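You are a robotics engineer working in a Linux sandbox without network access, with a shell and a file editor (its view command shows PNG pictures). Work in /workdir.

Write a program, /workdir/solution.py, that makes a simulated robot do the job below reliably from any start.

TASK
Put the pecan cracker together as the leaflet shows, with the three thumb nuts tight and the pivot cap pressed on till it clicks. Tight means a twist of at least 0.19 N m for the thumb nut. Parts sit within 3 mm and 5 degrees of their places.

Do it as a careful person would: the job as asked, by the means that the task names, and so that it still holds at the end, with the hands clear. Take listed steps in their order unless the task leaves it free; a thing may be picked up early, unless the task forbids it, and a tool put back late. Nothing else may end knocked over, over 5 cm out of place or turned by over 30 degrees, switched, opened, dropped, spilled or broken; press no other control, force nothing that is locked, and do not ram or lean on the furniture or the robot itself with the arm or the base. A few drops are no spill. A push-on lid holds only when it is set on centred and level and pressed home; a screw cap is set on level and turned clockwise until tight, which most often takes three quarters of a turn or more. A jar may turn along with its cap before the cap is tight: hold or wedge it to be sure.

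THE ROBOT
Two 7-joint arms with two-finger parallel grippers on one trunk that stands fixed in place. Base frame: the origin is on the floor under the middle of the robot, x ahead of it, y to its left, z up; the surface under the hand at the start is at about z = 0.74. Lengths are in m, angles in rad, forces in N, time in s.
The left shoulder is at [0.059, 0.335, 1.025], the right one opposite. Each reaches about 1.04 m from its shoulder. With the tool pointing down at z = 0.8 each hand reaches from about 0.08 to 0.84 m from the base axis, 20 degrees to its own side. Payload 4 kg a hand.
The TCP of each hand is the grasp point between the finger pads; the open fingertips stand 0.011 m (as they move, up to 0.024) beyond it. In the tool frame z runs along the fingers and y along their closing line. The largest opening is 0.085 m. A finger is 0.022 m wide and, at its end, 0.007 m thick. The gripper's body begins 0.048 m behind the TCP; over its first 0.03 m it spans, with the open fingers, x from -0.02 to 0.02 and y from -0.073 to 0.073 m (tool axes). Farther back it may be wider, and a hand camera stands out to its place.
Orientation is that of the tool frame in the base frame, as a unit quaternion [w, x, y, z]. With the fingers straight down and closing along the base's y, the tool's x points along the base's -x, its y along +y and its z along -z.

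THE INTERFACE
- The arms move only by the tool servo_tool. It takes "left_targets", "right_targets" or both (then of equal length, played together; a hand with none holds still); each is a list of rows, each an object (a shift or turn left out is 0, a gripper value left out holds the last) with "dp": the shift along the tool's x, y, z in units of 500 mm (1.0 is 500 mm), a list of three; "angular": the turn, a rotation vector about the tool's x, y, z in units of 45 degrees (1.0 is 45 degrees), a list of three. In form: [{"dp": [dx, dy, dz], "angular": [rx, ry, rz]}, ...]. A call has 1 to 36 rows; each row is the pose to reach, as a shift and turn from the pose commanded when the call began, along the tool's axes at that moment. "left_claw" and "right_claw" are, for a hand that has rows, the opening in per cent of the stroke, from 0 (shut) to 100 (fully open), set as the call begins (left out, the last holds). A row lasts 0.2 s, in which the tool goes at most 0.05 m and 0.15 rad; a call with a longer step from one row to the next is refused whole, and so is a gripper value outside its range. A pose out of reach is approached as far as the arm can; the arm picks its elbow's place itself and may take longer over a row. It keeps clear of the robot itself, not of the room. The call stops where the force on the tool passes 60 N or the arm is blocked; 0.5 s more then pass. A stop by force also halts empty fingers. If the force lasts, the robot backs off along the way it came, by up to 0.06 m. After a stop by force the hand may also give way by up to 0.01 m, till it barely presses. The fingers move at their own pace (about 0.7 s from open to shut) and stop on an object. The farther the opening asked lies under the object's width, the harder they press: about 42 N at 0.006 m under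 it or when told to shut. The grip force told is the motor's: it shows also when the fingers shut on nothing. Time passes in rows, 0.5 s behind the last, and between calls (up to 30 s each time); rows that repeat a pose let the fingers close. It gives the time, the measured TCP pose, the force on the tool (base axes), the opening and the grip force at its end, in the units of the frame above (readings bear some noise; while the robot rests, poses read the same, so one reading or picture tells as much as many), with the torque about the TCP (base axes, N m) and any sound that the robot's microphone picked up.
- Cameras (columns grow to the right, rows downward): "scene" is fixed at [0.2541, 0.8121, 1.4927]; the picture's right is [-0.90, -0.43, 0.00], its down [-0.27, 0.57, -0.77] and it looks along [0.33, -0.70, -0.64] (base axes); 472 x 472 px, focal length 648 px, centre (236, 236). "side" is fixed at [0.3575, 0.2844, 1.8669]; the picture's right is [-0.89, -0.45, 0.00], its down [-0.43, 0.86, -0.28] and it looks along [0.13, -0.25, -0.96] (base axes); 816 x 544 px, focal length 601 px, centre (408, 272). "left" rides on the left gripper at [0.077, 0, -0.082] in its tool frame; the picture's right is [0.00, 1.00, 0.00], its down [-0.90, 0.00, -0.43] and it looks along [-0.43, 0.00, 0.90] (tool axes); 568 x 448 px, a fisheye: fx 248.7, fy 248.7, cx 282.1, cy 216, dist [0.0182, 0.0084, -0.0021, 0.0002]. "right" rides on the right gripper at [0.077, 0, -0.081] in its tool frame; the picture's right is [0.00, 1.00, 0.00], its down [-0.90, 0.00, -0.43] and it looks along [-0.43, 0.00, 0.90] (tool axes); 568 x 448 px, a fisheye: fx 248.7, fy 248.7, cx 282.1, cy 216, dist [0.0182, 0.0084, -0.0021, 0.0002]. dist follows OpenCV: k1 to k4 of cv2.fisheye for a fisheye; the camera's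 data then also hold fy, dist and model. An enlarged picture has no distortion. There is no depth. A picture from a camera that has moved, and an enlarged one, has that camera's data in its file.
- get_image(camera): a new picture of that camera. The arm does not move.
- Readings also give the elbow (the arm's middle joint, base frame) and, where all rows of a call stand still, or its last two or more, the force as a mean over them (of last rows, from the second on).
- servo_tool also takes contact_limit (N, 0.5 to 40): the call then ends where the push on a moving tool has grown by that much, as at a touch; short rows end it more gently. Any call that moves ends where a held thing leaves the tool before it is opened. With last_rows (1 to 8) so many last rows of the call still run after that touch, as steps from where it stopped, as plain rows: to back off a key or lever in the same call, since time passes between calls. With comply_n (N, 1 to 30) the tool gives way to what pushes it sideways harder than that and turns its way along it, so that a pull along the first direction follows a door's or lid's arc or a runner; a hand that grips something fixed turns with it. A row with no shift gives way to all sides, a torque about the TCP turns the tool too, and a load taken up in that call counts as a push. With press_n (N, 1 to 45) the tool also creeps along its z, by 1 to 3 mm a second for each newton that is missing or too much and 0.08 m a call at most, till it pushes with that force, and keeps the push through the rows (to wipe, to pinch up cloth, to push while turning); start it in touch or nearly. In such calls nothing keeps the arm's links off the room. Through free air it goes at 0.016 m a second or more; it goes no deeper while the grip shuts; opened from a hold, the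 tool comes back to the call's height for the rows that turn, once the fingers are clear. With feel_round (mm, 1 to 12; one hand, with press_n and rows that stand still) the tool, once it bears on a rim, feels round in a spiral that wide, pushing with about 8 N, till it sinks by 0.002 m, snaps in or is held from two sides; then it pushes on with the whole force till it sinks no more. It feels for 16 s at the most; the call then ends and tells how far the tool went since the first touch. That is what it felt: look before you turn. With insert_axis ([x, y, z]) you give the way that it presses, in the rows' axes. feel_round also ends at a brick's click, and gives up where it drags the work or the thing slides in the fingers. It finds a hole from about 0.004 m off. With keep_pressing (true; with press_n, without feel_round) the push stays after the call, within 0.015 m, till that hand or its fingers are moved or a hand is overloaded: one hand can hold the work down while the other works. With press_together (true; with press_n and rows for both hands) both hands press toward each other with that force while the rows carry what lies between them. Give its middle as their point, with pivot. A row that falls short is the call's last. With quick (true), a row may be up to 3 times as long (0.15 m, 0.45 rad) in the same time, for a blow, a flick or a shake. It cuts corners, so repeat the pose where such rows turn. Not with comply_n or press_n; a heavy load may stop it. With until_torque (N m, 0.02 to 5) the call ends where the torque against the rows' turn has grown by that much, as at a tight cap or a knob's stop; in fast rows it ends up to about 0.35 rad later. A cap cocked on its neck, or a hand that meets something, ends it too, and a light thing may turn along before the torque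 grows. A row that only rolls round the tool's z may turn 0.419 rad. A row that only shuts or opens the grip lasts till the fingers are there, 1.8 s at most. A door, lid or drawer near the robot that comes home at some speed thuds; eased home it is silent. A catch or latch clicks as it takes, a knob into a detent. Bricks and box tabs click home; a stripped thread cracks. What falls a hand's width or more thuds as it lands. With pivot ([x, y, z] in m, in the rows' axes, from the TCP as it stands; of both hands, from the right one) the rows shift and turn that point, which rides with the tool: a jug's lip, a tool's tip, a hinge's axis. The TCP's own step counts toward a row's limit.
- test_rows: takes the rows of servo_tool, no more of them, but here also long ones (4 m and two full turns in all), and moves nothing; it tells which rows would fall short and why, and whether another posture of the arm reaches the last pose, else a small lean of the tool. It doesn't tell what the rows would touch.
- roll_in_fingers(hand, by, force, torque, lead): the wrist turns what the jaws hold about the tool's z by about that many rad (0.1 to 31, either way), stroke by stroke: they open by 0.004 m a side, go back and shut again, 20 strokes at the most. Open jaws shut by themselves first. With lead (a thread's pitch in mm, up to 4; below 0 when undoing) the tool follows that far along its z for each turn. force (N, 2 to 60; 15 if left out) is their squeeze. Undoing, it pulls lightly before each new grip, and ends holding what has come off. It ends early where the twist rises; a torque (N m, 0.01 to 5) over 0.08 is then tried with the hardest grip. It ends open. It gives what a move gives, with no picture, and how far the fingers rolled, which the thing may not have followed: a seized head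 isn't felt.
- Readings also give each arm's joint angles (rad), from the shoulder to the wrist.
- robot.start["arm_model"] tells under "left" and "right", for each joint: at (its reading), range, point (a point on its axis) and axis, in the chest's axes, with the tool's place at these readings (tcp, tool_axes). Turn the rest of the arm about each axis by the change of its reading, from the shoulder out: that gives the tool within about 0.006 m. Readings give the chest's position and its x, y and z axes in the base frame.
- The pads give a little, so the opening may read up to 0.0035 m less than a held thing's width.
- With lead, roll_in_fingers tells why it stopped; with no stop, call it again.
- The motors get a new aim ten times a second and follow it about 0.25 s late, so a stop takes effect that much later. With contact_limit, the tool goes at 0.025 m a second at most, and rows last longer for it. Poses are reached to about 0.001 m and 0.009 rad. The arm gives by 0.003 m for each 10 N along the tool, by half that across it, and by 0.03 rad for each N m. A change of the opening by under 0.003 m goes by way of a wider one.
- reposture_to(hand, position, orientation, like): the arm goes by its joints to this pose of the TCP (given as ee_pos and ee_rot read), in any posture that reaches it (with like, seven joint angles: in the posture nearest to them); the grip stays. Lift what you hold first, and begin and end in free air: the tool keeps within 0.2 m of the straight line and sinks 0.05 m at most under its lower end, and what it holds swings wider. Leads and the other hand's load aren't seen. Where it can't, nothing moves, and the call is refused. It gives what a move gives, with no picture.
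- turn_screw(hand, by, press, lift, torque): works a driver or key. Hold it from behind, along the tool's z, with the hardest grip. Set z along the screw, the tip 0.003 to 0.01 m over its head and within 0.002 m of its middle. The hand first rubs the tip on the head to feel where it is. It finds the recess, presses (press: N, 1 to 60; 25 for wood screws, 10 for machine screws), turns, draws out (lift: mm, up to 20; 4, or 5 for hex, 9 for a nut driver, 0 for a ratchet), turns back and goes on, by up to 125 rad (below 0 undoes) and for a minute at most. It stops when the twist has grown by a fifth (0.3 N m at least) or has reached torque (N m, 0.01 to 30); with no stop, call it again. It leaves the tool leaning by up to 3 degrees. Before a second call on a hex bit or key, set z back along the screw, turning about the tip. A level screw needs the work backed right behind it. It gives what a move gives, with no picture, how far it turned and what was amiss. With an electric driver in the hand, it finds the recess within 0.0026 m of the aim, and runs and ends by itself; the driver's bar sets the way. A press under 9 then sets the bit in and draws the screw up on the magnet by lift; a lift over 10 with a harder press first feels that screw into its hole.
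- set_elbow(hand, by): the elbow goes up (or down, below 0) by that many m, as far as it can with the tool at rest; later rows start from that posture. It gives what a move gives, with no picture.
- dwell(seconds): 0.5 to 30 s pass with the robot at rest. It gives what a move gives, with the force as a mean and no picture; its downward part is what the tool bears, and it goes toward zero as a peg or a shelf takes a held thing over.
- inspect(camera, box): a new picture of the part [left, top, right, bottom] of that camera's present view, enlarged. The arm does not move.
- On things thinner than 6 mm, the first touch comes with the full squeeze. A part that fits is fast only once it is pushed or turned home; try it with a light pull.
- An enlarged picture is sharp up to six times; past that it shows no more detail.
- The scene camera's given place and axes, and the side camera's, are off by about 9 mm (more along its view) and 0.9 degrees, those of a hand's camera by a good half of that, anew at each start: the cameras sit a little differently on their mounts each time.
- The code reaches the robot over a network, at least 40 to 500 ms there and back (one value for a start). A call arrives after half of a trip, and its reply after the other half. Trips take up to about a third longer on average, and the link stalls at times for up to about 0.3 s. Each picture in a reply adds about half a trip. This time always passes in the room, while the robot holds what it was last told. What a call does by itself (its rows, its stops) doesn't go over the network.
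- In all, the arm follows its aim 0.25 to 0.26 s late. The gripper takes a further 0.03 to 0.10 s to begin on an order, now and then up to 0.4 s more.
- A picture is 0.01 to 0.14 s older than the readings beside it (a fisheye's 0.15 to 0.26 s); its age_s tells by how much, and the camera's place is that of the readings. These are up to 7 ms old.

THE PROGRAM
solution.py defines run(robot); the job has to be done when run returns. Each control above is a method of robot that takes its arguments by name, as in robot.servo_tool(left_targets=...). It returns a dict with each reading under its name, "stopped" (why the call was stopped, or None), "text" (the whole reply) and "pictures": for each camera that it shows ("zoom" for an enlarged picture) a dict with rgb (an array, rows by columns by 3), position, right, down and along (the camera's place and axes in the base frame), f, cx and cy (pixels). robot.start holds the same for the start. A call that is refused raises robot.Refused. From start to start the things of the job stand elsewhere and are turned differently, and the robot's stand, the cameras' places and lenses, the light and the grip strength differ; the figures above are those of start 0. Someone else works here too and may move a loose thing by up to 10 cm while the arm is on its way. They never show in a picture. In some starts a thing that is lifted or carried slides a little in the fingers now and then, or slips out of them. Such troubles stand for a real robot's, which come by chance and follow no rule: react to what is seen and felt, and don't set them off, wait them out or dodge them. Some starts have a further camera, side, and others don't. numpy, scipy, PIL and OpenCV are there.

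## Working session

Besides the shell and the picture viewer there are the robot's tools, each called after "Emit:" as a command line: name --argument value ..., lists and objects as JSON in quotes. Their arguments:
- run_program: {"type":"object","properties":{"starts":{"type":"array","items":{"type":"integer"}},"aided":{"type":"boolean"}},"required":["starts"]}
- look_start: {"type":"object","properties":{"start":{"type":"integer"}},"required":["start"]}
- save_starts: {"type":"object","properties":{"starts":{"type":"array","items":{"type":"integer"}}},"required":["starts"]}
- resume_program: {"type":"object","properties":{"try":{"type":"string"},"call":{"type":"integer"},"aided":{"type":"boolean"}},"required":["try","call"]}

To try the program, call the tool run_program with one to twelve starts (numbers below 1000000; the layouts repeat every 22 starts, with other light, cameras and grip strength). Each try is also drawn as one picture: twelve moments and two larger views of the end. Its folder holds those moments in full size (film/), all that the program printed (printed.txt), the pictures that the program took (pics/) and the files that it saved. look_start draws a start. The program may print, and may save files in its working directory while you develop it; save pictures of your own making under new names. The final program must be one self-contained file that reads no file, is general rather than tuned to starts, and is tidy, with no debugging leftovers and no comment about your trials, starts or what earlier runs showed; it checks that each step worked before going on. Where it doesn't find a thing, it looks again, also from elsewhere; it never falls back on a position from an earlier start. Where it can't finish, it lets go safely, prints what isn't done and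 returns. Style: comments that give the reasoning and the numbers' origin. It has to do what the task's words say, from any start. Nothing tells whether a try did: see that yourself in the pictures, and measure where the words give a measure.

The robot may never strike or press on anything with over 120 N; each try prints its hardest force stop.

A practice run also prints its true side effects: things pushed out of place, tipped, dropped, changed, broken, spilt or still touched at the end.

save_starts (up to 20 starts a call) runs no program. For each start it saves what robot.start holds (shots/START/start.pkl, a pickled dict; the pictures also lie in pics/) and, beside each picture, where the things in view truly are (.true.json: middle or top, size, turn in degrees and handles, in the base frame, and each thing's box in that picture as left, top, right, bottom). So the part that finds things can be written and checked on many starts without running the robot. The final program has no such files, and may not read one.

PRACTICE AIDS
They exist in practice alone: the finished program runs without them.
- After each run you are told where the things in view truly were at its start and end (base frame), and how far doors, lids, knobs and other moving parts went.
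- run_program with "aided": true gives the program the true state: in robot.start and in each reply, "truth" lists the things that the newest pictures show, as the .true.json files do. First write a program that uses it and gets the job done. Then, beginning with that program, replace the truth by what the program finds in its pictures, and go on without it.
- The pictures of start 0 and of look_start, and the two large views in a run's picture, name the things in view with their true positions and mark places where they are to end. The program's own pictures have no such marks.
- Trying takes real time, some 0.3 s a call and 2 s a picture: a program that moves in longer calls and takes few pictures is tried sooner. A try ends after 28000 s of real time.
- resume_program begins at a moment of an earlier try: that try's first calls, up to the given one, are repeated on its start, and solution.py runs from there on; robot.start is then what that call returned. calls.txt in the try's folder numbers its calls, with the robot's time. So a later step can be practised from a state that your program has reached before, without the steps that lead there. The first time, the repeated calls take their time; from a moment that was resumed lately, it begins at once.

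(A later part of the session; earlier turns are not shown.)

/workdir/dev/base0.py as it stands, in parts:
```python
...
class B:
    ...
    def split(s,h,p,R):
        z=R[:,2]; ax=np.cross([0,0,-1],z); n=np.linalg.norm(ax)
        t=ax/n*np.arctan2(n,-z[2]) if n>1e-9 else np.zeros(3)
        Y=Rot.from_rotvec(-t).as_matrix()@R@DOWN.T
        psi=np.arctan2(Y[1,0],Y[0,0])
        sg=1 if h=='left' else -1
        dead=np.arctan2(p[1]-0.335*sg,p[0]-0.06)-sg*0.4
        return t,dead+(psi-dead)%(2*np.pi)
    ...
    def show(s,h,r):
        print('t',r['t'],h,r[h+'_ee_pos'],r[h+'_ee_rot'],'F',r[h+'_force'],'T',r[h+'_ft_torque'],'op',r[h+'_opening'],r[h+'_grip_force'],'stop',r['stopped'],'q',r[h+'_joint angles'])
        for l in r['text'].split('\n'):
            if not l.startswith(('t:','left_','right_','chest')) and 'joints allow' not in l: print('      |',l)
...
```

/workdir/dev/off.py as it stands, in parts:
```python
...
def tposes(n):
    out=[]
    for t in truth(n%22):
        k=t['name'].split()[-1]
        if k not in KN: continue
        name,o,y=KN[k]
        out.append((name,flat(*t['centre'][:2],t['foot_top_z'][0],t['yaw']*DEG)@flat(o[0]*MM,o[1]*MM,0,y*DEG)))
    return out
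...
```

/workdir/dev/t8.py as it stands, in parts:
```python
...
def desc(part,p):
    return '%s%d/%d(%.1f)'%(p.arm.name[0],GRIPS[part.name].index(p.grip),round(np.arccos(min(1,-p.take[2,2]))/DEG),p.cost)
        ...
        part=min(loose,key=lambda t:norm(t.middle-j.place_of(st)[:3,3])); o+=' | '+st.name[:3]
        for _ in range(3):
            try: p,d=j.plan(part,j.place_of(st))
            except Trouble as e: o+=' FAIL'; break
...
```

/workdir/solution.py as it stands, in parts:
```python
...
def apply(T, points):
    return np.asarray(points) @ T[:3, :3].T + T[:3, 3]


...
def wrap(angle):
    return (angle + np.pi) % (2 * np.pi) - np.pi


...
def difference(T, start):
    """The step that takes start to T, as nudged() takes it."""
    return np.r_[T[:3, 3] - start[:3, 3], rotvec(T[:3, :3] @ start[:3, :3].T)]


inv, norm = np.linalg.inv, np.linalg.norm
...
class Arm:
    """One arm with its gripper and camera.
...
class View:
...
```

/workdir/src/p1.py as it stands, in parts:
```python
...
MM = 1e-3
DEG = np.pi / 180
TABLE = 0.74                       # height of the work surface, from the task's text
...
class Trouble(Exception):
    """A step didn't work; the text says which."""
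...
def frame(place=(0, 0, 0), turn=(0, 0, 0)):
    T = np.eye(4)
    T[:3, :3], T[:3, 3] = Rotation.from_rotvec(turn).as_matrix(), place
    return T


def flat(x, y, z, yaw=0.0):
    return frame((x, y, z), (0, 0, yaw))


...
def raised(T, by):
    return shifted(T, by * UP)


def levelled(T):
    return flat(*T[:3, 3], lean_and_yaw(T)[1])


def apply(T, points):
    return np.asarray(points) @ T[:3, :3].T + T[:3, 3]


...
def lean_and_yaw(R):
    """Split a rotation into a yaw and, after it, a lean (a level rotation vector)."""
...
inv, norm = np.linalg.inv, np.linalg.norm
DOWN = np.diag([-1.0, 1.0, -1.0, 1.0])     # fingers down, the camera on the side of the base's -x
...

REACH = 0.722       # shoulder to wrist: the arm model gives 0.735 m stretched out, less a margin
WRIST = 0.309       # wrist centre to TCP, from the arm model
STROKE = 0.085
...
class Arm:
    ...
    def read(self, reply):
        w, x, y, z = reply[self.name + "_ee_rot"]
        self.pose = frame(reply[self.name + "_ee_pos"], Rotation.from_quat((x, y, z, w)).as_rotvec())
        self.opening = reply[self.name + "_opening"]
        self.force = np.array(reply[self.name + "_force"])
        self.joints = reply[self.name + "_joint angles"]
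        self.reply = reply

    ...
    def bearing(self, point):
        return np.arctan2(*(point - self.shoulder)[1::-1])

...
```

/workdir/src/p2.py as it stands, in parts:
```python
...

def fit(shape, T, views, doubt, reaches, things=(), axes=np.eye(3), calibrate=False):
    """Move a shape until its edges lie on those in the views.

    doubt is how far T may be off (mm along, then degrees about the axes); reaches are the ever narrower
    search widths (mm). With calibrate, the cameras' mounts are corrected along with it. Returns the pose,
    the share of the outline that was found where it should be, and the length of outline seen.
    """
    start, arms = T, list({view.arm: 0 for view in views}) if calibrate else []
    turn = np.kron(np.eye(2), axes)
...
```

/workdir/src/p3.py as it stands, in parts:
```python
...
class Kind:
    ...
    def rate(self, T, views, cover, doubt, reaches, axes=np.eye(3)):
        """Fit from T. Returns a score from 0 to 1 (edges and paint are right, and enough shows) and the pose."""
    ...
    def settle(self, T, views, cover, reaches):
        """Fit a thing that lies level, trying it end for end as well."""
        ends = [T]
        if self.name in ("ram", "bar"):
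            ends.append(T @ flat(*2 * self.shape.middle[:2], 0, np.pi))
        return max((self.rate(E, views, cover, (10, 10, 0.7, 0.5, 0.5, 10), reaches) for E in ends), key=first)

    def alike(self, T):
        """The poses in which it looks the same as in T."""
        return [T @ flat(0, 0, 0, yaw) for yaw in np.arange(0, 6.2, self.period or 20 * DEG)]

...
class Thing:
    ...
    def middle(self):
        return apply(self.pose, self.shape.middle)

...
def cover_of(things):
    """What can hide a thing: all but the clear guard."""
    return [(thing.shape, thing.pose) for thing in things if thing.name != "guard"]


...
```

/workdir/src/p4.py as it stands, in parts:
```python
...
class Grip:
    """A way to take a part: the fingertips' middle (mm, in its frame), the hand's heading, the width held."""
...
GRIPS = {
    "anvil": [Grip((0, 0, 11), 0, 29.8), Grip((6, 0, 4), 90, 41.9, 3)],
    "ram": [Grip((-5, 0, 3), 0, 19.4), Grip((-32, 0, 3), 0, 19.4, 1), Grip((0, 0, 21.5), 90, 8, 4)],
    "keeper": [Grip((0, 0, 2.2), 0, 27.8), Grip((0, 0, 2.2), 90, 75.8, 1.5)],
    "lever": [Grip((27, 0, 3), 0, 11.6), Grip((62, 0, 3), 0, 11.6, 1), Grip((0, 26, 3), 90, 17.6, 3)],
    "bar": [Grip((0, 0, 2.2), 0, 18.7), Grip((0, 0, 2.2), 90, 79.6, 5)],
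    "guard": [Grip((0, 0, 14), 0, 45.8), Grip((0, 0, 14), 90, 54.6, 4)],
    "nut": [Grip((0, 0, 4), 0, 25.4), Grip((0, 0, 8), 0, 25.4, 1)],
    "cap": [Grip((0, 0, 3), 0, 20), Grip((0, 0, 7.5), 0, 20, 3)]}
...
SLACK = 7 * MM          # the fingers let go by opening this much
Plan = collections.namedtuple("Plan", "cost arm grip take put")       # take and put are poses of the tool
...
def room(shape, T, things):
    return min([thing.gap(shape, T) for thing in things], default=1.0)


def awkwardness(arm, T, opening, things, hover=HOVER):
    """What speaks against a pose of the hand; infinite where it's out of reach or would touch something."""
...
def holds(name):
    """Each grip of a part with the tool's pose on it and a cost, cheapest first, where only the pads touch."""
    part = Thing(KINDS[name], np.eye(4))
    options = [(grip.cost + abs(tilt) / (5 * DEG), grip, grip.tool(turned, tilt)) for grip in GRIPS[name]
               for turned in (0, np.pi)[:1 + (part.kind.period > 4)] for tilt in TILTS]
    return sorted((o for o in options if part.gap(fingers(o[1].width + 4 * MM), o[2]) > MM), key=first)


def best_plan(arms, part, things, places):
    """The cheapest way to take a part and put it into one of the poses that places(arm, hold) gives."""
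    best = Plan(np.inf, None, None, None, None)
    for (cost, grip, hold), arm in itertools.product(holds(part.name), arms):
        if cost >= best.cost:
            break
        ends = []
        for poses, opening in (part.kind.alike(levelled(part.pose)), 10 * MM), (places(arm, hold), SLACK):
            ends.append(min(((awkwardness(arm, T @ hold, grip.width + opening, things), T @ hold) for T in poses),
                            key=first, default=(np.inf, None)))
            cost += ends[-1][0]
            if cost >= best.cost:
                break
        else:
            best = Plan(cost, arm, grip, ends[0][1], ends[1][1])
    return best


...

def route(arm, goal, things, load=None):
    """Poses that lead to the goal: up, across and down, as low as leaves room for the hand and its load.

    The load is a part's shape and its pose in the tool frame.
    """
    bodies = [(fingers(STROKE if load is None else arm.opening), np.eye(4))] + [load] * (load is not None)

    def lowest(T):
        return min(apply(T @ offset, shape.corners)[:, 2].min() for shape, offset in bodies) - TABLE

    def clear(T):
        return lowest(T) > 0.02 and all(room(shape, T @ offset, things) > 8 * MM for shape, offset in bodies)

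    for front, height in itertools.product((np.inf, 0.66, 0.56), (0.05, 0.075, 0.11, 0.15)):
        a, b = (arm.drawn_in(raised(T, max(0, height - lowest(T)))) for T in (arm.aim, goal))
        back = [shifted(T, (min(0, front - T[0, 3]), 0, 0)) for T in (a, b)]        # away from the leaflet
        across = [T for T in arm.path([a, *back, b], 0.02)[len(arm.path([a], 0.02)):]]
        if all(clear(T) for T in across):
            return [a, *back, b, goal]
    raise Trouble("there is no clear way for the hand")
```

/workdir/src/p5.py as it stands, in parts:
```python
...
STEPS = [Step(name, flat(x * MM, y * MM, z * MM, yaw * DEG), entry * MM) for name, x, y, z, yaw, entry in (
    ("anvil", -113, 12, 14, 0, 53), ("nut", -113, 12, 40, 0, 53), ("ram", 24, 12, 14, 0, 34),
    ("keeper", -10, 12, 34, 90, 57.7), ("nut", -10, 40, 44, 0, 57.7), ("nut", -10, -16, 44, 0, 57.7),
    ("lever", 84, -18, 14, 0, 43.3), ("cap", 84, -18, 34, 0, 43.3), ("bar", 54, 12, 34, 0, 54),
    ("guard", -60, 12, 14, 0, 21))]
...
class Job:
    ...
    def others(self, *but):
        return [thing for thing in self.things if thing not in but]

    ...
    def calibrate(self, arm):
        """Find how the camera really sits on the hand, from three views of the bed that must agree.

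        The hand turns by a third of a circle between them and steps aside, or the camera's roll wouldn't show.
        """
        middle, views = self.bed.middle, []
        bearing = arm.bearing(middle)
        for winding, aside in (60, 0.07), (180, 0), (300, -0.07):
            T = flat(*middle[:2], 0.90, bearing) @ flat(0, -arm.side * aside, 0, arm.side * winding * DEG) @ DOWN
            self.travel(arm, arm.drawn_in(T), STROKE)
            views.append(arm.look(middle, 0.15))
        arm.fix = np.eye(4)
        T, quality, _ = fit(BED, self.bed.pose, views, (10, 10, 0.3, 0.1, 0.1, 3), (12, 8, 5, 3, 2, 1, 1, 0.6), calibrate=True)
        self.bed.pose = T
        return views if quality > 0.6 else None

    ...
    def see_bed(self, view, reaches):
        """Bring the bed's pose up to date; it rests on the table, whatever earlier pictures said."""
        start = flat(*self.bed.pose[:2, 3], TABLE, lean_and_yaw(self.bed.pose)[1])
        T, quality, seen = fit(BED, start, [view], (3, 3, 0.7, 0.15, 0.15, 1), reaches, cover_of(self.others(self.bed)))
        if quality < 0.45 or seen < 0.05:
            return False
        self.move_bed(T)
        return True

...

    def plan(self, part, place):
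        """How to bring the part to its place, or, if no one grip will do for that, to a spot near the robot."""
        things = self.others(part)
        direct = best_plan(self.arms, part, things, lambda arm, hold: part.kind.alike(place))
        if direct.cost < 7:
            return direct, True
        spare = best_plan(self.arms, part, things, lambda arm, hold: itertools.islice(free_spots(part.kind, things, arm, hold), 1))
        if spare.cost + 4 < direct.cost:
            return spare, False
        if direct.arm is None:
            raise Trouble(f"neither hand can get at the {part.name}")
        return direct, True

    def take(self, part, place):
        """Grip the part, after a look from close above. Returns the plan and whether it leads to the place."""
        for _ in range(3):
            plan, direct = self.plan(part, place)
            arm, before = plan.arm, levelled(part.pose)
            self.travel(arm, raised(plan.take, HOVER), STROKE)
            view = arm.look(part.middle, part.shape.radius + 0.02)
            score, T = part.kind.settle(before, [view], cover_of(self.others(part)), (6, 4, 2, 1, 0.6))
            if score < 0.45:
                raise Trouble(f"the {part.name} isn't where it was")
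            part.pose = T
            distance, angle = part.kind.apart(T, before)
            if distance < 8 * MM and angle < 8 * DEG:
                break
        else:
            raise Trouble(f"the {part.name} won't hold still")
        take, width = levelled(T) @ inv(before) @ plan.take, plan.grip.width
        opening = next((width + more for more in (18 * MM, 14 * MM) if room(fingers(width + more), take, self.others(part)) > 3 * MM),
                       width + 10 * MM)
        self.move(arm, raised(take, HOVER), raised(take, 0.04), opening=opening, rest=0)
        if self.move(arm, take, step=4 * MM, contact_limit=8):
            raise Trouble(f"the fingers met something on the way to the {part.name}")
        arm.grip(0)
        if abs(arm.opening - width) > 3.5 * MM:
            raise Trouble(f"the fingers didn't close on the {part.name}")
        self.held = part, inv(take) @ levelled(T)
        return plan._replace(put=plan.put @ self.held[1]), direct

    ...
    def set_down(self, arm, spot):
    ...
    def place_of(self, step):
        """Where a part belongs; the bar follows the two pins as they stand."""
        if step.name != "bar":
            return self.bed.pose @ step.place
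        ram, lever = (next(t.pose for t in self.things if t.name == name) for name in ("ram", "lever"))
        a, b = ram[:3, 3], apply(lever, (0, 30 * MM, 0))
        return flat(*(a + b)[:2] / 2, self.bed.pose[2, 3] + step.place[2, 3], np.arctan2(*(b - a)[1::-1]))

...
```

```bash
cd /workdir; python - <<'E'
s=open('src/p4.py').read()
old=s[s.index('def best_plan('):s.index('def route(')]
new='''def best_plan(arms, part, things, place=None):
    """The cheapest way to take a part and, if a place is given, to put it there with the same grip."""
    best = Plan(np.inf, None, None, None, None)
    ends = [(levelled(part.pose), 10 * MM)] + [(place, SLACK)] * (place is not None)
    for (cost, grip, hold), arm in itertools.product(holds(part.name), arms):
        poses = []
        for pose, slack in ends:
            if cost >= best.cost:
                break
            more, T = min(((awkwardness(arm, T @ hold, grip.width + slack, things), T @ hold)
                           for T in part.kind.alike(pose)), key=first)
            cost += more
            poses.append(T)
        if cost < best.cost:
            best = Plan(cost, arm, grip, poses[0], poses[-1])
    return best


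def free_spots(part, things, arm, hold):
    """Yields clear poses on the table, near enough for either hand, for a part that this arm holds so."""
    grid = sorted(itertools.product(np.arange(0.34, 0.64, 0.03), np.arange(-0.3, 0.31, 0.03)),
                  key=lambda p: np.hypot(p[0] - 0.4, p[1]))
    facing = lean_and_yaw(hold @ DOWN)[1]
    for x, y in grid:
        if room(NUT, flat(x, y, TABLE), things) < 0.03:
            continue
        for winding in np.array([180, 135, 225, 90, 270, 45, 315]) * DEG:
            yaw = arm.bearing(np.array([x, y, 0])) + arm.side * winding - facing
            T = flat(x, y, TABLE, yaw) @ frame(-part.shape.middle * (1, 1, 0))
            if room(part.shape, T, things) >= 0.03 and awkwardness(arm, T @ hold, STROKE, things) < 2:
                yield T


'''
s=s.replace(old,new)
s=s.replace('Grip((0, 0, 8), 0, 25.4, 1)]','Grip((0, 0, 8), 0, 25.4, 2.5)]')
open('src/p4.py','w').write(s)
s=open('src/p5.py').read()
old=s[s.index('    def plan(self'):s.index('    def take(self')]
new='''    def plan(self, part, place):
        """How to bring a part to its place, or else to a free spot from which that is easier; and which it is.

        Without a place, any free spot will do.
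        """
        things = self.others(part)
        direct = Plan(np.inf, *[None] * 4) if place is None else best_plan(self.arms, part, things, place)
        if direct.cost > 5.5:
            pick, spots = best_plan(self.arms, part, things), []
            if pick.arm is None:
                raise Trouble(f"neither hand can get at the {part.name}")
            hold = inv(levelled(part.pose)) @ pick.take
            for spot in free_spots(part, things + [self.lever_room()], pick.arm, hold):
                then = 0 if place is None else best_plan(self.arms, Thing(part.kind, spot), things, place).cost
                spots.append((then, spot))
                if then < 3 or len(spots) >= (7 if min(spots, key=first)[0] < np.inf else 30):
                    break
            then, spot = min(spots, key=first, default=(np.inf, None))
            if then + 2.5 < direct.cost:
                return pick._replace(put=spot @ hold), False
        if direct.arm is None:
            raise Trouble(f"no grip will bring the {part.name} to its place")
        return direct, True

    def lever_room(self):
        """The lever's handle will reach out over the table: this stands for it there."""
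        return Thing(KINDS["lever"], raised(self.bed.pose @ STEPS[6].place, -14 * MM))

'''
s=s.replace(old,new)
s=s.replace('''        for _ in range(3):
            plan, direct = self.take(part, self.place_of(step))''','''        if step.name == "lever":
            for thing in self.others(part):
                if thing.name in GRIPS and not thing.mounted and thing.gap(LEVER, self.lever_room().pose) < 0.02:
                    plan, _ = self.take(thing, None)
                    self.set_down(plan.arm, plan.put)
        for _ in range(3):
            plan, direct = self.take(part, self.place_of(step))''')
open('src/p5.py','w').write(s)
s=open('src/p1.py').read()
s=s.replace('REACH = 0.722','REACH = 0.725')
open('src/p1.py','w').write(s)
s=open('dev/t8.py').read()
s=s.replace('''        for _ in range(3):
''','''        if st.name=='lever':
            for th in j.others(part):
                if th.name in GRIPS and not th.mounted and th.gap(LEVER,j.lever_room().pose)<0.02:
                    p,d=j.plan(th,None); th.pose=p.put@inv(p.take)@levelled(th.pose); o+=' [%s %s]'%(th.name,desc(th,p))
        for _ in range(3):
''')
open('dev/t8.py','w').write(s)
E
cd dev; export OMP_NUM_THREADS=1; (timeout 560 python t8.py $(seq 0 10) > ../out/a.txt 2>&1 & timeout 560 python t8.py $(seq 11 21) > ../out/b.txt 2>&1; wait); cut -c1-400 ../out/a.txt ../out/b.txt
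```

```text
0 | anv l0/0(0.0)>(0.40,-0.00) r0/0(2.3) | nut r0/0(2.3) | ram l2/4(5.4)>(0.40,-0.00) l0/0(2.3) | kee l1/0(2.6) | nut l0/0(2.1) | nut r0/0(1.9) | lev r1/8(3.4)>(0.40,-0.00) l0/8(4.6) | cap r0/4(3.2) | bar l0/0(1.7) | gua l0/0(0.0) t=17
1 | anv l0/0(1.4) | nut l0/0(1.9) | ram l0/46(10.0)>(0.40,-0.00) l0/8(4.8) | kee l1/4(4.3) | nut r0/12(4.5) | nut r0/4(2.6) | lev r0/0(2.2) | cap r0/0(2.0) | bar r0/8(2.4) | gua l1/4(5.5)>(0.40,-0.00) l0/0(0.5) t=13
2 | anv l0/12(3.1)>(0.40,0.03) r0/4(3.1) | nut r0/4(3.0) | ram l0/0(3.0) | kee l1/4(4.5) | nut r0/0(1.1) | nut r0/0(1.1) | lev r0/4(3.5) | cap r0/0(1.7) | bar r0/0(0.7) | gua l0/12(3.7) t=11
3 | anv l0/0(1.3) | nut r0/0(0.0)>(0.40,0.03) l0/0(1.2) | ram l0/0(2.2) | kee l1/0(2.6) | nut r0/22(4.8)>(0.40,0.03) l0/0(1.4) | nut r0/4(2.5) | lev l0/22(5.2)>(0.40,0.03) r0/0(1.9) | cap r0/0(1.7) | bar l0/0(1.1) | gua l0/0(0.0) t=16
4 | anv l0/0(1.3) | nut l0/17(5.2) | ram l0/0(2.7) | kee l0/28(5.9)>(0.40,-0.00) l1/0(2.9) | nut l0/0(2.1) | nut r0/0(1.7) | lev r0/0(1.9) | cap r0/0(1.7) | bar r0/0(0.8) | gua l0/0(0.0) t=8
5 | anv l0/0(1.3) | nut l0/0(1.3) | ram l0/0(2.6) | kee l1/0(2.8) | nut l0/0(3.9) | nut r0/0(1.7) | lev r0/0(1.9) | cap r0/0(1.7) | bar r0/0(0.8) | gua l1/22(9.1)>(0.40,-0.00) l0/0(0.0) t=8
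6 | anv l0/0(1.4) | nut r0/0(2.5) | ram l0/0(2.2) | kee l1/0(2.6) | nut r0/0(1.9) | nut r0/0(1.1) | lev r0/0(0.5)>(0.40,-0.00) r0/8(4.7) | cap r0/4(3.4) | bar r0/4(1.9) | gua l0/0(0.0) t=12
7 | anv l0/0(1.3) | nut l0/0(1.2) | ram l0/0(2.2) | kee l0/17(4.2)>(0.37,-0.00) l1/0(2.6) | nut r0/8(3.8) | nut r0/4(2.8) | lev r0/28(6.5)>(0.37,-0.00) l0/12(5.5) | cap l0/12(4.5) | bar l0/0(1.1) | gua l0/0(0.4) t=19
8 | anv l0/0(1.8) | nut r0/0(1.2) | ram l0/0(2.4) | kee l0/4(1.5)>(0.40,0.03) r1/0(2.7) | nut r1/0(4.9) | nut r0/0(1.1) | lev [guard l0/17(4.1)] r0/22(5.3)>(0.40,0.12) l0/0(2.1) | cap r0/0(1.7) | bar r0/0(0.5) | gua r0/0(0.1) t=9
9 | anv l0/0(1.4) | nut r0/0(2.0) | ram l2/4(5.4)>(0.40,-0.00) l0/0(2.2) | kee l1/17(5.3)>(0.40,-0.00) l1/0(2.6) | nut l0/0(1.9) | nut r0/0(2.3) | lev l0/17(4.1)>(0.40,-0.00) l0/0(2.0) | cap r0/8(4.5) | bar l0/0(0.5) | gua l0/0(0.0) t=8
10 | anv l0/0(1.3) | nut l0/0(1.2) | ram l0/0(2.2) | kee l1/40(10.2)>(0.37,-0.03) l1/0(2.7) | nut l0/12(4.5) | nut r0/8(5.1) | lev r0/0(2.1) | cap l0/0(1.7) | bar l0/0(1.3) | gua l0/8(2.5) t=12
11 | anv l0/0(1.3) | nut l0/0(1.5) | ram l0/0(2.7) | kee l0/8(2.3)>(0.40,-0.00) l1/0(2.9) | nut r0/8(3.3) | nut r0/0(1.7) | lev r0/4(3.4) | cap r0/0(1.7) | bar r0/4(1.9) | gua l0/0(0.0) t=9
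12 | anv l0/0(0.6)>(0.40,-0.00) l0/4(2.7) | nut l0/0(2.3) | ram l0/0(2.2) | kee l1/4(4.3) | nut r0/0(1.6) | nut r0/12(4.8) | lev r0/0(2.5) | cap r0/4(3.6) | bar l0/0(0.7) | gua l0/0(0.0) t=10
13 | anv l0/0(1.5) | nut r0/0(4.5) | ram l0/0(2.2) | kee l0/22(5.0)>(0.40,-0.00) l1/0(2.6) | nut r0/0(2.8) | nut r0/0(2.3) | lev r2/34(10.1)>(0.40,-0.00) l0/0(1.8) | cap r0/0(4.9) | bar r0/4(2.8) | gua l0/0(0.7) t=12
14 | anv l0/0(1.4) | nut l0/0(1.4) | ram l0/12(3.1)>(0.37,-0.03) l0/0(2.2) | kee l1/22(6.4)>(0.37,-0.03) l1/0(2.7) | nut l0/0(1.1) | nut l0/0(1.1) | lev r0/0(2.7) | cap r0/12(4.9)>(0.37,-0.00) l0/0(1.7) | bar r0/0(0.7) | gua l0/0(0.0) t=21
15 | anv l0/0(1.3) | nut r0/0(2.0)>(0.40,-0.06) l0/0(1.5) | ram l0/0(2.2) | kee l1/0(3.4) | nut r0/8(3.9) | nut r0/4(3.5) | lev l0/0(1.8) | cap r0/0(3.2) | bar l0/0(1.0) | gua l0/4(1.4) t=10
16 | anv l0/0(0.0)>(0.40,-0.00) r0/22(7.1) | nut r0/12(4.4) | ram l0/0(0.0)>(0.40,-0.00) r0/0(3.0) | kee l0/40(8.5)>(0.40,-0.00) r1/4(4.3) | nut r0/8(3.5) | nut r0/8(3.6) | lev r0/0(1.8) | cap r1/0(3.1) | bar r0/0(1.1) | gua l0/0(0.6)>(0.40,-0.00) r0/12(3.4) t=20
17 | anv l0/0(1.4) | nut r0/0(1.3) | ram r0/0(2.8) | kee l1/0(2.6) | nut r0/0(1.6) | nut r0/0(1.6) | lev r2/0(3.7)>(0.46,-0.03) l0/0(2.1) | cap r0/0(2.5) | bar r0/0(1.2) | gua l0/0(0.0) t=6
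18 | anv l0/0(1.3) | nut r0/0(1.3) | ram l0/0(2.4) | kee l1/17(5.5)>(0.37,-0.09) r1/0(2.6) | nut r0/8(3.5) | nut r0/0(1.1) | lev [cap r0/0(0.5)] r0/0(2.2) | cap r0/0(1.7) | bar r0/0(0.5) | gua l0/0(0.0) t=9
19 | anv r0/8(4.1) | nut r0/8(3.5) | ram l1/8(3.5)>(0.40,-0.00) r0/0(2.3) | kee r1/4(4.7) | nut r0/0(1.1) | nut r0/0(1.6) | lev r0/0(2.4) | cap r1/0(5.2) | bar r0/0(0.9) | gua l0/17(4.9) t=10
20 | anv l0/8(4.6) | nut r0/17(5.6) | ram l0/17(4.1)>(0.40,-0.00) l0/0(2.2) | kee l1/0(2.6) | nut r0/0(2.1) | nut r0/8(3.8) | lev l0/0(2.3) | cap r0/0(2.7) | bar r0/0(1.2) | gua l0/0(0.4) t=32
21 | anv l0/0(2.1) | nut r0/0(1.2) | ram l0/0(2.2) | kee l1/4(4.6) | nut r0/0(2.1) | nut r0/0(1.6) | lev [guard l0/0(0.0)] r1/0(4.7) | cap r0/0(2.4) | bar l0/0(0.5) | gua r0/0(0.0) t=6
```

```bash
cd /workdir; ls runs/016_start121 runs/016_start121/pics | head -30; du -sh runs; df -h /workdir | tail -1
cat > dev/log.py <<'E'


# ================= development wrapper (not part of the final program)
import pickle as _pk, time as _time, traceback as _tb, sys as _sys
_L=open('log.txt','w',buffering=1); _R={'views':[],'fits':[]}; _t0=_time.time(); _S={'truth':[]}
np.set_printoptions(precision=2,suppress=True,linewidth=250)
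def _log(*a): print('%4.0f'%(_time.time()-_t0),*a,file=_L)
_KN={'bed':('bed',(0,0),0),'block':('anvil',(-6,0),0),'ram':('ram',(32,0),0),'plate':('keeper',(0,0),90),'lever':('lever',(-71.5,-13),0),'bar':('bar',(0,0),0),'guard':('guard',(0,0),0),'nut':('nut',(0,0),0),'cap':('cap',(0,0),0),'tray':('tray',(0,0),0)}
def _name(shape): return next((k.name for k in KINDS.values() if k.shape is shape),'?')
def _truth(name,T,tr):
    c=[]
    for t in tr or []:
        k=t['name'].split()[-1]
        if k in _KN and _KN[k][0]==name:
            _,o,y=_KN[k]; c.append((flat(*t['centre'][:2],t['foot_top_z'][0],t['yaw']*DEG)@flat(o[0]*MM,o[1]*MM,0,y*DEG),t.get('tilt')))
    if not c: return ''
    X,tilt=min(c,key=lambda c:norm(c[0][:3,3]-T[:3,3])); d=difference(levelled(T),X); p=KINDS[name].period
    return 'err %s yaw %.0f truetilt %s'%(d[:3]*1e3,wrap(d[5]*2*np.pi/p)*p/2/np.pi/DEG if p else 0,tilt)
_read=Arm.read
def _r(s,reply):
    _read(s,reply)
    if 'truth' in reply: _S['truth']=reply['truth']
Arm.read=_r
_play=Arm.play
def _p(s,poses,opening=None,**o):
    goal=poses[-1]; r=_play(s,poses,opening,**o); d=difference(s.pose,goal); x=s.reply
    _log('  play',s.name[0],len(poses),'t=%.0f'%x['t'],'goal',np.round(goal[:3,3]*1e3,1),'off',d[:3]*1e3,'%.1f'%(norm(d[3:])/DEG),'open %.1f'%(s.opening*1e3),'F',s.force,'M',np.array(x[s.name+'_ft_torque']),'q7 %.2f'%s.joints[6],o or '',r or '',{k:v for k,v in x.items() if 'sound' in k or 'heard' in k} or '')
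    if r or 'press_n' in o or 'sound' in x['text']: _log('     TEXT',' | '.join(l for l in x['text'].split('\n') if not l.startswith(('left_','right_','chest','t:','truth')))[:500])
    return r
Arm.play=_p
_vi=View.__init__
def _v(s,picture,arm):
    _vi(s,picture,arm); s.n=len(_R['views'])
    _R['views'].append(dict({k:v for k,v in picture.items() if k!='rgb'},png=cv2.imencode('.png',picture['rgb'])[1].tobytes() if _KEEP else None,arm=arm.name,tool=arm.pose,mount=arm.mount,fix=arm.fix,opening=arm.opening))
    _log('  view',s.n,arm.name[0],'f %.0f'%s.f)
View.__init__=_v
_look=Arm.look
class _Spy:
    def __init__(s,r): s.r=r
    def __getattr__(s,k):
        v=getattr(s.r,k)
        if k!='inspect': return v
        def f(**a):
            x=v(**a); _S['truth']=x.get('truth'); return x
        return f
_fit=fit
def fit(shape,T,views,doubt,reaches,things=(),axes=np.eye(3),calibrate=False):
    r=_fit(shape,T,views,doubt,reaches,things,axes,calibrate); f=_sys._getframe(1); who=[]
    while f: who.append(f.f_code.co_name); f=f.f_back
    if 'find' not in who:
        n=_name(shape); d=difference(r[0],T); tag=next(w for w in who if w not in('rate','settle','<genexpr>'))
        _R['fits'].append(dict(tag=tag,name=n,T0=T,T=r[0],q=r[1],seen=r[2],views=[v.n for v in views],fix=views[0].arm.fix,things=[(_name(s),X) for s,X in things],truth=_S['truth'],doubt=doubt,reaches=reaches,axes=axes))
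        _log('  fit#%d'%(len(_R['fits'])-1),tag,n,'v',[v.n for v in views],'q %.2f seen %.2f'%r[1:],'moved',d[:3]*1e3,d[3:]/DEG,'lean %.1f'%(norm(lean_and_yaw(r[0])[0])/DEG),_truth(n,r[0],_S['truth']))
    return r
_find=find
def find(kind,views,*a,**k):
    r=_find(kind,views,*a,**k); _log(' find',kind.name,r and ('%.2f'%r[0],apply(r[1],kind.shape.middle)*1e3,'%.0f'%(lean_and_yaw(r[1])[1]/DEG)),r and _truth(kind.name,r[1],_S.get('start')) or ''); return r
_plan=Job.plan
def _pl(s,part,place):
    p,d=_plan(s,part,place); _log('PLAN',part.name,p.arm.name,'grip',GRIPS[part.name].index(p.grip),'tilt %.0f cost %.1f'%(np.arccos(min(1,-p.take[2,2]))/DEG,p.cost),'direct' if d else 'staged'); return p,d
Job.plan=_pl
def _wrap(n):
    f=getattr(Job,n)
    def g(s,*a,**k):
        _log(n.upper(),*[getattr(x,'name','') for x in a])
        try: return f(s,*a,**k)
        except Trouble as e:
            if not getattr(e,'told',0): _log('TROUBLE',e); e.told=1
            raise
    setattr(Job,n,g)
for _n in ('mount','insert','tighten','check','set_down','seek','calibrate','recover'):
    if hasattr(Job,_n): _wrap(_n)
_KEEP=True
_run=run
def run(robot):
    _S['start']=robot.start.get('truth')
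    try: _run(_Spy(robot)); _log('END')
    except Exception: _log(_tb.format_exc()); print(_tb.format_exc()[-400:])
    finally: _pk.dump(_R,open('rec.pkl','wb')); _L.close()
E
cat > mk.sh <<'E'
#!/bin/sh
cd /workdir; if [ "$1" = final ]; then cat src/p[1-5].py > solution.py; else cat src/p[1-5].py dev/log.py $1 > solution.py; fi; python -m py_compile solution.py && wc -l solution.py
E
chmod +x mk.sh; ./mk.sh
```

```text
runs/016_start121:
calls.txt
film
film.png
pics
printed.txt
solution.py
survey.pkl

runs/016_start121/pics:
000_left.json
000_left.png
000_right.json
000_right.png
000_scene.json
000_scene.png
000_side.json
000_side.png
002_zoom.json
002_zoom.png
004_zoom.json
004_zoom.png
008_zoom.json
008_zoom.png
011_zoom.json
011_zoom.png
013_zoom.json
013_zoom.png
016_zoom.json
016_zoom.png
740M	runs
/dev/vda        252G  2.3G   79G   3% /
1239 solution.py
```

Emit:
run_program --starts '[21]' --aided true

```text
start 21: the program ran to its end; ended at 139 s after 34 calls; force stops 0; side effects: ck anvil is still touched; picture: runs/017_start21/film.png
truly, at the start (base frame, m): cracker bed middle [0.45, 0.038, 0.769], turned 79.0 degrees; anvil block middle [0.711, 0.075, 0.753], turned -89.0 degrees; ram middle [0.697, 0.241, 0.76], turned -37.0 degrees; keeper plate middle [0.784, 0.229, 0.745], turned -27.0 degrees; cracker lever middle [0.728, -0.129, 0.76], turned -164.0 degrees; connecting bar middle [0.621, 0.062, 0.745], turned -174.0 degrees; shell guard middle [0.578, 0.286, 0.76], turned -120.0 degrees; thumb nut middle [0.745, -0.4, 0.747], turned 119.0 degrees; thumb nut middle [0.412, -0.254, 0.747], turned -97.0 degrees; thumb nut middle [0.697, -0.007, 0.747], turned -21.0 degrees; pivot cap middle [0.744, -0.291, 0.748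], turned 109.0 degrees; parts tray middle [0.55, -0.29, 0.745], turned -90.0 degrees
truly, at the end (base frame, m): cracker bed middle [0.45, 0.038, 0.769], turned 79.0 degrees; anvil block middle [0.706, 0.074, 0.753], turned -87.0 degrees; ram middle [0.697, 0.241, 0.76], turned -37.0 degrees; keeper plate middle [0.784, 0.229, 0.745], turned -27.0 degrees; cracker lever middle [0.728, -0.129, 0.76], turned -164.0 degrees; connecting bar middle [0.621, 0.062, 0.745], turned -174.0 degrees; shell guard middle [0.578, 0.286, 0.76], turned -120.0 degrees; thumb nut middle [0.745, -0.4, 0.747], turned 119.0 degrees; thumb nut middle [0.412, -0.254, 0.747], turned -97.0 degrees; thumb nut middle [0.697, -0.007, 0.747], turned -21.0 degrees; pivot cap middle [0.744, -0.291, 0.748], turned 109.0 degrees; leaflet middle [0.934, 0.0, 0.873], turned -90.0 degrees; parts tray middle [0.55, -0.29, 0.745], turned -90.0 degrees
ion.py", line 1226, in g
    try: return f(s,*a,**k)
                ~^^^^^^^^^^
  File "solution.py", line 1143, in mount
    plan, direct = self.take(part, self.place_of(step))
                   ~~~~~~~~~^^^^^^^^^^^^^^^^^^^^^^^^^^^
  File "solution.py", line 1012, in take
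    raise Trouble(f"the fingers didn't close on the {part.name}")
<run_path>.Trouble: the fingers didn't close on the anvil
```

```bash
cd /workdir; wc -l src/*; cut -c1-260 runs/017_start21/log.txt
```

```text
  215 src/p1.py
  308 src/p2.py
  163 src/p3.py
  119 src/p4.py
  355 src/p5.py
 1160 total
   4   play l 15 t=4 goal [ 400.  450. 1080.] off [ 1.6 -0.5  0.8] 0.2 open 85.1 F [-0.4  0.5 -0.6] M [ 0.02 -0.01  0.  ] q7 2.69   
   7   play r 12 t=7 goal [ 400. -450. 1080.] off [ 0.3 -0.3  0.2] 0.3 open 85.3 F [ 0.2  0.  -0.9] M [ 0.01  0.01 -0.03] q7 2.46   
  10   play r 14 t=10 goal [ 690. -330. 1080.] off [ 1.6 -0.5  0.5] 0.5 open 85.3 F [-0.5  0.2 -0.3] M [ 0.02 -0.01  0.03] q7 2.77   
  12   view 0 r f 320
  14   play r 11 t=14 goal [ 520. -330. 1080.] off [-1.3  0.7  0.3] 0.2 open 85.3 F [ 0.3 -1.2 -0.5] M [0.01 0.   0.03] q7 2.69   
  15   view 1 r f 436
  18   play r 13 t=18 goal [ 400. -450. 1080.] off [ 1.   0.  -1.7] 0.2 open 85.3 F [-0.3 -0.2 -0.7] M [ 0.01  0.02 -0.02] q7 2.47   
  22   play l 18 t=22 goal [ 520.   20. 1080.] off [ 1.3 -0.2 -0.3] 0.2 open 85.1 F [-0.7  0.1 -1.3] M [-0.02  0.01 -0.02] q7 2.39   
  24   view 2 l f 430
  27   play l 10 t=26 goal [ 660.   20. 1080.] off [-0.8  2.2  0.2] 0.1 open 85.1 F [-0.3  0.1 -0.1] M [ 0.04 -0.02 -0.01] q7 2.51   
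  29   view 3 l f 351
  33   play l 14 t=30 goal [ 690.  330. 1080.] off [-1.2  0.4 -0.8] 0.1 open 85.1 F [-0.2  1.1  0.9] M [-0.02  0.01  0.01] q7 2.91   
  35   view 4 l f 321
  38   play l 11 t=33 goal [ 520.  330. 1080.] off [ 0.   1.1 -0.1] 0.3 open 85.1 F [-0.6 -0.1  0.2] M [ 0.02  0.02 -0.01] q7 2.88   
  40   view 5 l f 430
  42  find bed None 
  43  find bed None 
  45  find bed ('0.76', array([446.73,  38.  , 764.39]), '79') err [-3.12 -0.33 -5.64] yaw -0 truetilt 0
  48  find bed None 
  51  find bed None 
  51  find bed ('0.69', array([446.2 ,  43.62, 769.39]), '79') err [-3.81  5.25 -0.63] yaw 0 truetilt 0
  51 CALIBRATE left
  63   play l 17 t=49 goal [404.5 -17.9 900. ] off [ 0.06 -0.04  3.  ] 0.1 open 85.1 F [-0.1 -0.3 -0.2] M [0.03 0.02 0.01] q7 1.63   
  65   view 6 l f 416
  69   play l 21 t=55 goal [446.7  38.  900. ] off [-0.13  0.6  -1.  ] 0.3 open 85.1 F [ 0.2  0.  -1. ] M [0.02 0.03 0.  ] q7 -0.02   
  71   view 7 l f 362
  76   play l 21 t=60 goal [488.9  93.9 900. ] off [ 0.48 -0.56 -0.4 ] 0.4 open 85.1 F [ 0.2  0.  -0.2] M [ 0.01 -0.02  0.04] q7 -1.68   
  78   view 8 l f 405
  80   fit#0 calibrate bed v [6, 7, 8] q 0.89 seen 5.20 moved [ 3.42  0.22 -0.01] [0.49 0.13 0.07] lean 0.2 err [ 0.3  -0.12 -5.65] yaw 0 truetilt 0
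  80 CALIBRATE right
  88   play l 34 t=70 goal [ 400.  450. 1080.] off [-0.5  0.1 -0.7] 0.3 open 85.1 F [-0.6 -1.1 -0.7] M [-0.01 -0.02 -0.01] q7 2.80   
  93   play r 21 t=75 goal [402.2  88.9 900. ] off [-1.1  -0.39 -1.  ] 0.3 open 85.3 F [ 0.6  0.9 -0.1] M [-0.02  0.02  0.  ] q7 1.49   
  95   view 9 r f 412
 100   play r 21 t=81 goal [450.2  38.  900. ] off [-0.02  0.24  0.4 ] 0.2 open 85.3 F [ 0.3 -0.2  0.5] M [ 0.04 -0.01 -0.01] q7 -0.20   
 101   view 10 r f 368
 105   play r 21 t=86 goal [498.2 -13.  900. ] off [-0.04  0.58  0.5 ] 0.2 open 85.3 F [-0.9  0.8  0.2] M [ 0.02  0.02 -0.01] q7 -1.88   
 107   view 11 r f 412
 110   fit#1 calibrate bed v [9, 10, 11] q 0.85 seen 5.31 moved [-0.41 -0.71  0.01] [0.06 0.03 0.03] lean 0.2 err [-0.11 -0.83 -5.64] yaw 0 truetilt 0
 113  find leaflet ('0.79', array([937.15,   0.17, 870.97]), '-90') 
 116  find lever ('0.54', array([ 729.22, -131.25,  757.89]), '-162') err [ 0.17  0.17 -1.59] yaw 2 truetilt 0
 121  find tray ('0.55', array([ 549.91, -290.54,  740.95]), '92') err [-0.07 -0.67 -3.8 ] yaw 2 truetilt 0
 127  find bar ('0.84', array([622.85,  61.69, 740.63]), '-174') err [ 1.85 -0.3  -4.32] yaw 0 truetilt 0
 133  find keeper ('0.76', array([783.8 , 228.64, 743.37]), '63') err [-0.19 -0.36 -1.58] yaw -0 truetilt 0
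 147  find ram ('0.79', array([698.75, 240.52, 756.33]), '-37') err [ 2.02 -0.58 -3.22] yaw 0 truetilt 0
 156  find anvil ('0.60', array([704.6 ,  82.97, 751.86]), '179') err [-0.21  1.89 -0.92] yaw -92 truetilt 0
 159  find guard ('0.55', array([577.54, 285.57, 758.51]), '60') err [-0.54 -0.43 -1.34] yaw 0 truetilt 0
 162  find nut ('0.64', array([ 413.01, -256.08,  747.69]), '1') err [ 1.02 -2.08  0.19] yaw 0 truetilt 0
 164  find nut ('0.59', array([695.94,  -6.68, 746.57]), '1') err [-1.06  0.31 -0.93] yaw 0 truetilt 0
 165  find nut ('0.59', array([ 744.23, -398.75,  747.42]), '0') err [-0.77  1.25 -0.08] yaw 0 truetilt 0
 167  find cap ('0.50', array([714.37,  59.25, 747.77]), '-0') err [-29.63 350.26  -0.23] yaw 0 truetilt 0
 167 MOUNT anvil
 168 PLAN anvil left grip 1 tilt 0 cost 3.6 staged
 188   play r 34 t=124 goal [ 400. -450. 1080.] off [-1.3 -0.3  0.2] 0.2 open 85.3 F [ 0.6 -0.7 -0.6] M [ 0.01 -0.02  0.  ] q7 2.75   
 194   play l 35 t=132 goal [704.7  83.  825.2] off [ 0.21 -0.27  0.59] 0.3 open 85.1 F [0.2 0.7 0.6] M [0.   0.01 0.02] q7 -1.71   
 195   view 12 l f 1023
 196   fit#2 take anvil v [12] q 0.54 seen 0.24 moved [ 0.68 -1.07 -0.64] [-0.27 -0.02  3.63] lean 0.3 err [ 0.47  0.82 -1.56] yaw -88 truetilt 0
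 197   play l 2 t=134 goal [705.4  81.5 804.6] off [ 0.23 -0.82 -0.07] 0.1 open 60.4 F [0.5 0.3 0.2] M [-0.03  0.01 -0.02] q7 -1.77   
 199   play l 13 t=137 goal [705.4  81.5 764.6] off [ 0.13  0.68 -0.77] 0.1 open 60.4 F [0.4 0.2 0.1] M [0.02 0.05 0.  ] q7 -1.74 {'contact_limit': 8}  
 201   play l 3 t=139 goal [705.4  81.7 764.4] off [ 0.21  0.59 -0.11] 0.1 open 30.1 F [-0.6  0.   0.7] M [0.01 0.   0.02] q7 -1.74   
 201 TROUBLE the fingers didn't close on the anvil
 201 Traceback (most recent call last):
  File "solution.py", line 1237, in run
    try: _run(_Spy(robot)); _log('END')
         ~~~~^^^^^^^^^^^^^
  File "solution.py", line 1159, in run
    job.mount(step)
    ~~~~~~~~~^^^^^^
  File "solution.py", line 1226, in g
    try: return f(s,*a,**k)
                ~^^^^^^^^^^
  File "solution.py", line 1143, in mount
    plan, direct = self.take(part, self.place_of(step))
                   ~~~~~~~~~^^^^^^^^^^^^^^^^^^^^^^^^^^^
  File "solution.py", line 1012, in take
    raise Trouble(f"the fingers didn't close on the {part.name}")
<run_path>.Trouble: the fingers didn't close on the anvil
```

```bash
cd /workdir; python - <<'E'
s=open('src/p5.py').read()
s=s.replace('''fit(BED, self.bed.pose, views, (10, 10, 0.3, 0.1, 0.1, 3), (12, 8, 5, 3, 2, 1, 1, 0.6), calibrate=True)''','''fit(BED, on_table(self.bed.pose), views, (10, 10, 0.05, 0.1, 0.1, 3), (12, 8, 5, 3, 2, 1, 1, 0.6),
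                            calibrate=True)''')
s=s.replace('''        start = flat(*self.bed.pose[:2, 3], TABLE, lean_and_yaw(self.bed.pose)[1])
        T, quality, seen = fit(BED, start, [view], (3, 3, 0.7, 0.15, 0.15, 1), reaches, cover_of(self.others(self.bed)))''','''        T, quality, seen = fit(BED, on_table(self.bed.pose), [view], (3, 3, 0.5, 0.1, 0.1, 1), reaches,
                               cover_of(self.others(self.bed)))''')
open('src/p5.py','w').write(s)
s=open('src/p1.py').read()
s=s.replace('''def apply(T, points):''','''def on_table(T):
    return flat(*T[:2, 3], TABLE, lean_and_yaw(T)[1])


def apply(T, points):''')
open('src/p1.py','w').write(s)
s=open('src/p3.py').read()
s=s.replace('''        """Fit a thing that lies level, trying it end for end as well."""
        ends = [T]
        if self.name in ("ram", "bar"):
            ends.append(T @ flat(*2 * self.shape.middle[:2], 0, np.pi))
        return max((self.rate(E, views, cover, (10, 10, 0.7, 0.5, 0.5, 10), reaches) for E in ends), key=first)''','''        """Fit a thing that lies level; what looks nearly the same when turned is tried that way too."""
        turns = [np.eye(4)]
        if self.name in ("ram", "bar"):
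            turns.append(flat(*2 * self.shape.middle[:2], 0, np.pi))
        if self.name == "anvil":
            turns += [flat(0, 0, 0, k * np.pi / 2) for k in (1, 2, 3)]
        return max((self.rate(T @ turn, views, cover, (10, 10, 0.3, 0.2, 0.2, 10), reaches) for turn in turns), key=first)''')
open('src/p3.py','w').write(s)
E
./mk.sh
```

```text
1246 solution.py
```

Emit:
run_program --starts '[21,17,5]' --aided true

```text
start 21: the program ran to its end; ended at 232 s after 78 calls; force stops 0; side effects: ck nut1 is still touched; picture: runs/018_start21/film.png
truly, at the start (base frame, m): cracker bed middle [0.45, 0.038, 0.769], turned 79.0 degrees; anvil block middle [0.711, 0.075, 0.753], turned -89.0 degrees; ram middle [0.697, 0.241, 0.76], turned -37.0 degrees; keeper plate middle [0.784, 0.229, 0.745], turned -27.0 degrees; cracker lever middle [0.728, -0.129, 0.76], turned -164.0 degrees; connecting bar middle [0.621, 0.062, 0.745], turned -174.0 degrees; shell guard middle [0.578, 0.286, 0.76], turned -120.0 degrees; thumb nut middle [0.745, -0.4, 0.747], turned 119.0 degrees; thumb nut middle [0.412, -0.254, 0.747], turned -97.0 degrees; thumb nut middle [0.697, -0.007, 0.747], turned -21.0 degrees; pivot cap middle [0.744, -0.291, 0.748], turned 109.0 degrees; parts tray middle [0.55, -0.29, 0.745], turned -90.0 degrees
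truly, at the end (base frame, m): cracker bed middle [0.45, 0.038, 0.769], turned 79.0 degrees; anvil block middle [0.417, -0.065, 0.767], turned 79.0 degrees; ram middle [0.697, 0.241, 0.76], turned -37.0 degrees; keeper plate middle [0.784, 0.229, 0.745], turned -27.0 degrees; cracker lever middle [0.728, -0.129, 0.76], turned -164.0 degrees; connecting bar middle [0.621, 0.062, 0.745], turned -174.0 degrees; shell guard middle [0.578, 0.286, 0.76], turned -120.0 degrees; thumb nut middle [0.745, -0.4, 0.747], turned 119.0 degrees; thumb nut middle [0.417, -0.07, 0.806], turned 51.0 degrees; thumb nut middle [0.697, -0.007, 0.747], turned -21.0 degrees; pivot cap middle [0.744, -0.291, 0.748], turned 109.0 degrees; parts tray middle [0.55, -0.29, 0.745], turned -90.0 degrees
           ~^^^^^^^^^^
  File "solution.py", line 1154, in mount
    self.insert(plan.arm, step, plan.put)
    ~~~~~~~~~~~^^^^^^^^^^^^^^^^^^^^^^^^^^
  File "solution.py", line 1233, in g
    try: return f(s,*a,**k)
                ~^^^^^^^^^^
  File "solution.py", line 1073, in insert
    raise Trouble(f"the {part.name} won't go onto its place")
<run_path>.Trouble: the nut won't go onto its place

start 17: the program ran to its end; ended at 970 s after 273 calls; force stops 0; side effects: none; picture: runs/018_start17/film.png
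truly, at the start (base frame, m): cracker bed middle [0.406, 0.123, 0.769], turned 66.0 degrees; anvil block middle [0.578, -0.016, 0.753], turned 25.0 degrees; ram middle [0.678, -0.146, 0.76], turned 49.0 degrees; keeper plate middle [0.681, 0.077, 0.745], turned 178.0 degrees; cracker lever middle [0.776, -0.127, 0.76], turned 83.0 degrees; connecting bar middle [0.533, -0.213, 0.745], turned -33.0 degrees; shell guard middle [0.698, 0.205, 0.76], turned -60.0 degrees; thumb nut middle [0.44, -0.337, 0.747], turned 135.0 degrees; thumb nut middle [0.666, -0.362, 0.747], turned 53.0 degrees; thumb nut middle [0.446, -0.43, 0.747], turned 72.0 degrees; pivot cap middle [0.638, -0.457, 0.748], turned 145.0 degrees; parts tray middle [0.55, -0.39, 0.745], turned -90.0 degrees
truly, at the end (base frame, m): cracker bed middle [0.406, 0.123, 0.769], turned 66.0 degrees; anvil block middle [0.351, 0.031, 0.767], turned 66.0 degrees; ram middle [0.392, 0.121, 0.774], turned 66.0 degrees; keeper plate middle [0.391, 0.118, 0.78], turned -114.0 degrees; cracker lever middle [0.474, 0.263, 0.774], turned 66.0 degrees; connecting bar middle [0.418, 0.177, 0.779], turned 66.0 degrees; shell guard middle [0.698, 0.205, 0.76], turned -60.0 degrees; thumb nut middle [0.349, 0.025, 0.787], turned -35.0 degrees; thumb nut middle [0.417, 0.107, 0.792], turned -146.0 degrees; thumb nut middle [0.366, 0.13, 0.792], turned -124.0 degrees; pivot cap middle [0.457, 0.192, 0.782], turned -48.0 degrees
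try: return f(s,*a,**k)
                ~^^^^^^^^^^
  File "solution.py", line 1159, in mount
    self.check(part, step)
    ~~~~~~~~~~^^^^^^^^^^^^
  File "solution.py", line 1233, in g
    try: return f(s,*a,**k)
                ~^^^^^^^^^^
  File "solution.py", line 1138, in check
    raise Trouble(f"the {part.name} doesn't sit at its place")
<run_path>.Trouble: the bar doesn't sit at its place

start 5: the program ran to its end; ended at 957 s after 275 calls; force stops 0; side effects: ck link is still touched; picture: runs/018_start5/film.png
truly, at the start (base frame, m): cracker bed middle [0.656, 0.026, 0.769], turned -89.0 degrees; anvil block middle [0.538, 0.273, 0.753], turned -173.0 degrees; ram middle [0.441, 0.156, 0.76], turned 91.0 degrees; keeper plate middle [0.706, 0.239, 0.745], turned -62.0 degrees; cracker lever middle [0.783, -0.362, 0.76], turned -9.0 degrees; connecting bar middle [0.711, -0.166, 0.745], turned -21.0 degrees; shell guard middle [0.885, 0.333, 0.76], turned 103.0 degrees; thumb nut middle [0.506, -0.02, 0.747], turned -16.0 degrees; thumb nut middle [0.542, -0.375, 0.747], turned -130.0 degrees; thumb nut middle [0.402, -0.204, 0.751], turned -133.0 degrees; pivot cap middle [0.441, -0.013, 0.748], turned 142.0 degrees; parts tray middle [0.425, -0.198, 0.745], turned -85.0 degrees
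truly, at the end (base frame, m): cracker bed middle [0.656, 0.026, 0.769], turned -89.0 degrees; anvil block middle [0.667, 0.133, 0.767], turned -90.0 degrees; ram middle [0.668, 0.036, 0.774], turned -90.0 degrees; keeper plate middle [0.667, 0.036, 0.78], turned -90.0 degrees; cracker lever middle [0.658, -0.129, 0.774], turned -86.0 degrees; connecting bar middle [0.67, -0.027, 0.8], turned -89.0 degrees; shell guard middle [0.885, 0.333, 0.76], turned 103.0 degrees; thumb nut middle [0.667, 0.139, 0.787], turned 110.0 degrees; thumb nut middle [0.64, 0.036, 0.792], turned 146.0 degrees; thumb nut middle [0.696, 0.036, 0.792], turned 123.0 degrees; pivot cap middle [0.639, -0.058, 0.784], turned -66.0 degrees; leaflet middle [0.936, 0.011, 0.873], turned -90.0 degrees; parts tray middle [0.425, -0.198, 0.745], turned -85.0 degrees
           ~^^^^^^^^^^
  File "solution.py", line 1154, in mount
    self.insert(plan.arm, step, plan.put)
    ~~~~~~~~~~~^^^^^^^^^^^^^^^^^^^^^^^^^^
  File "solution.py", line 1233, in g
    try: return f(s,*a,**k)
                ~^^^^^^^^^^
  File "solution.py", line 1073, in insert
    raise Trouble(f"the {part.name} won't go onto its place")
<run_path>.Trouble: the bar won't go onto its place
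```

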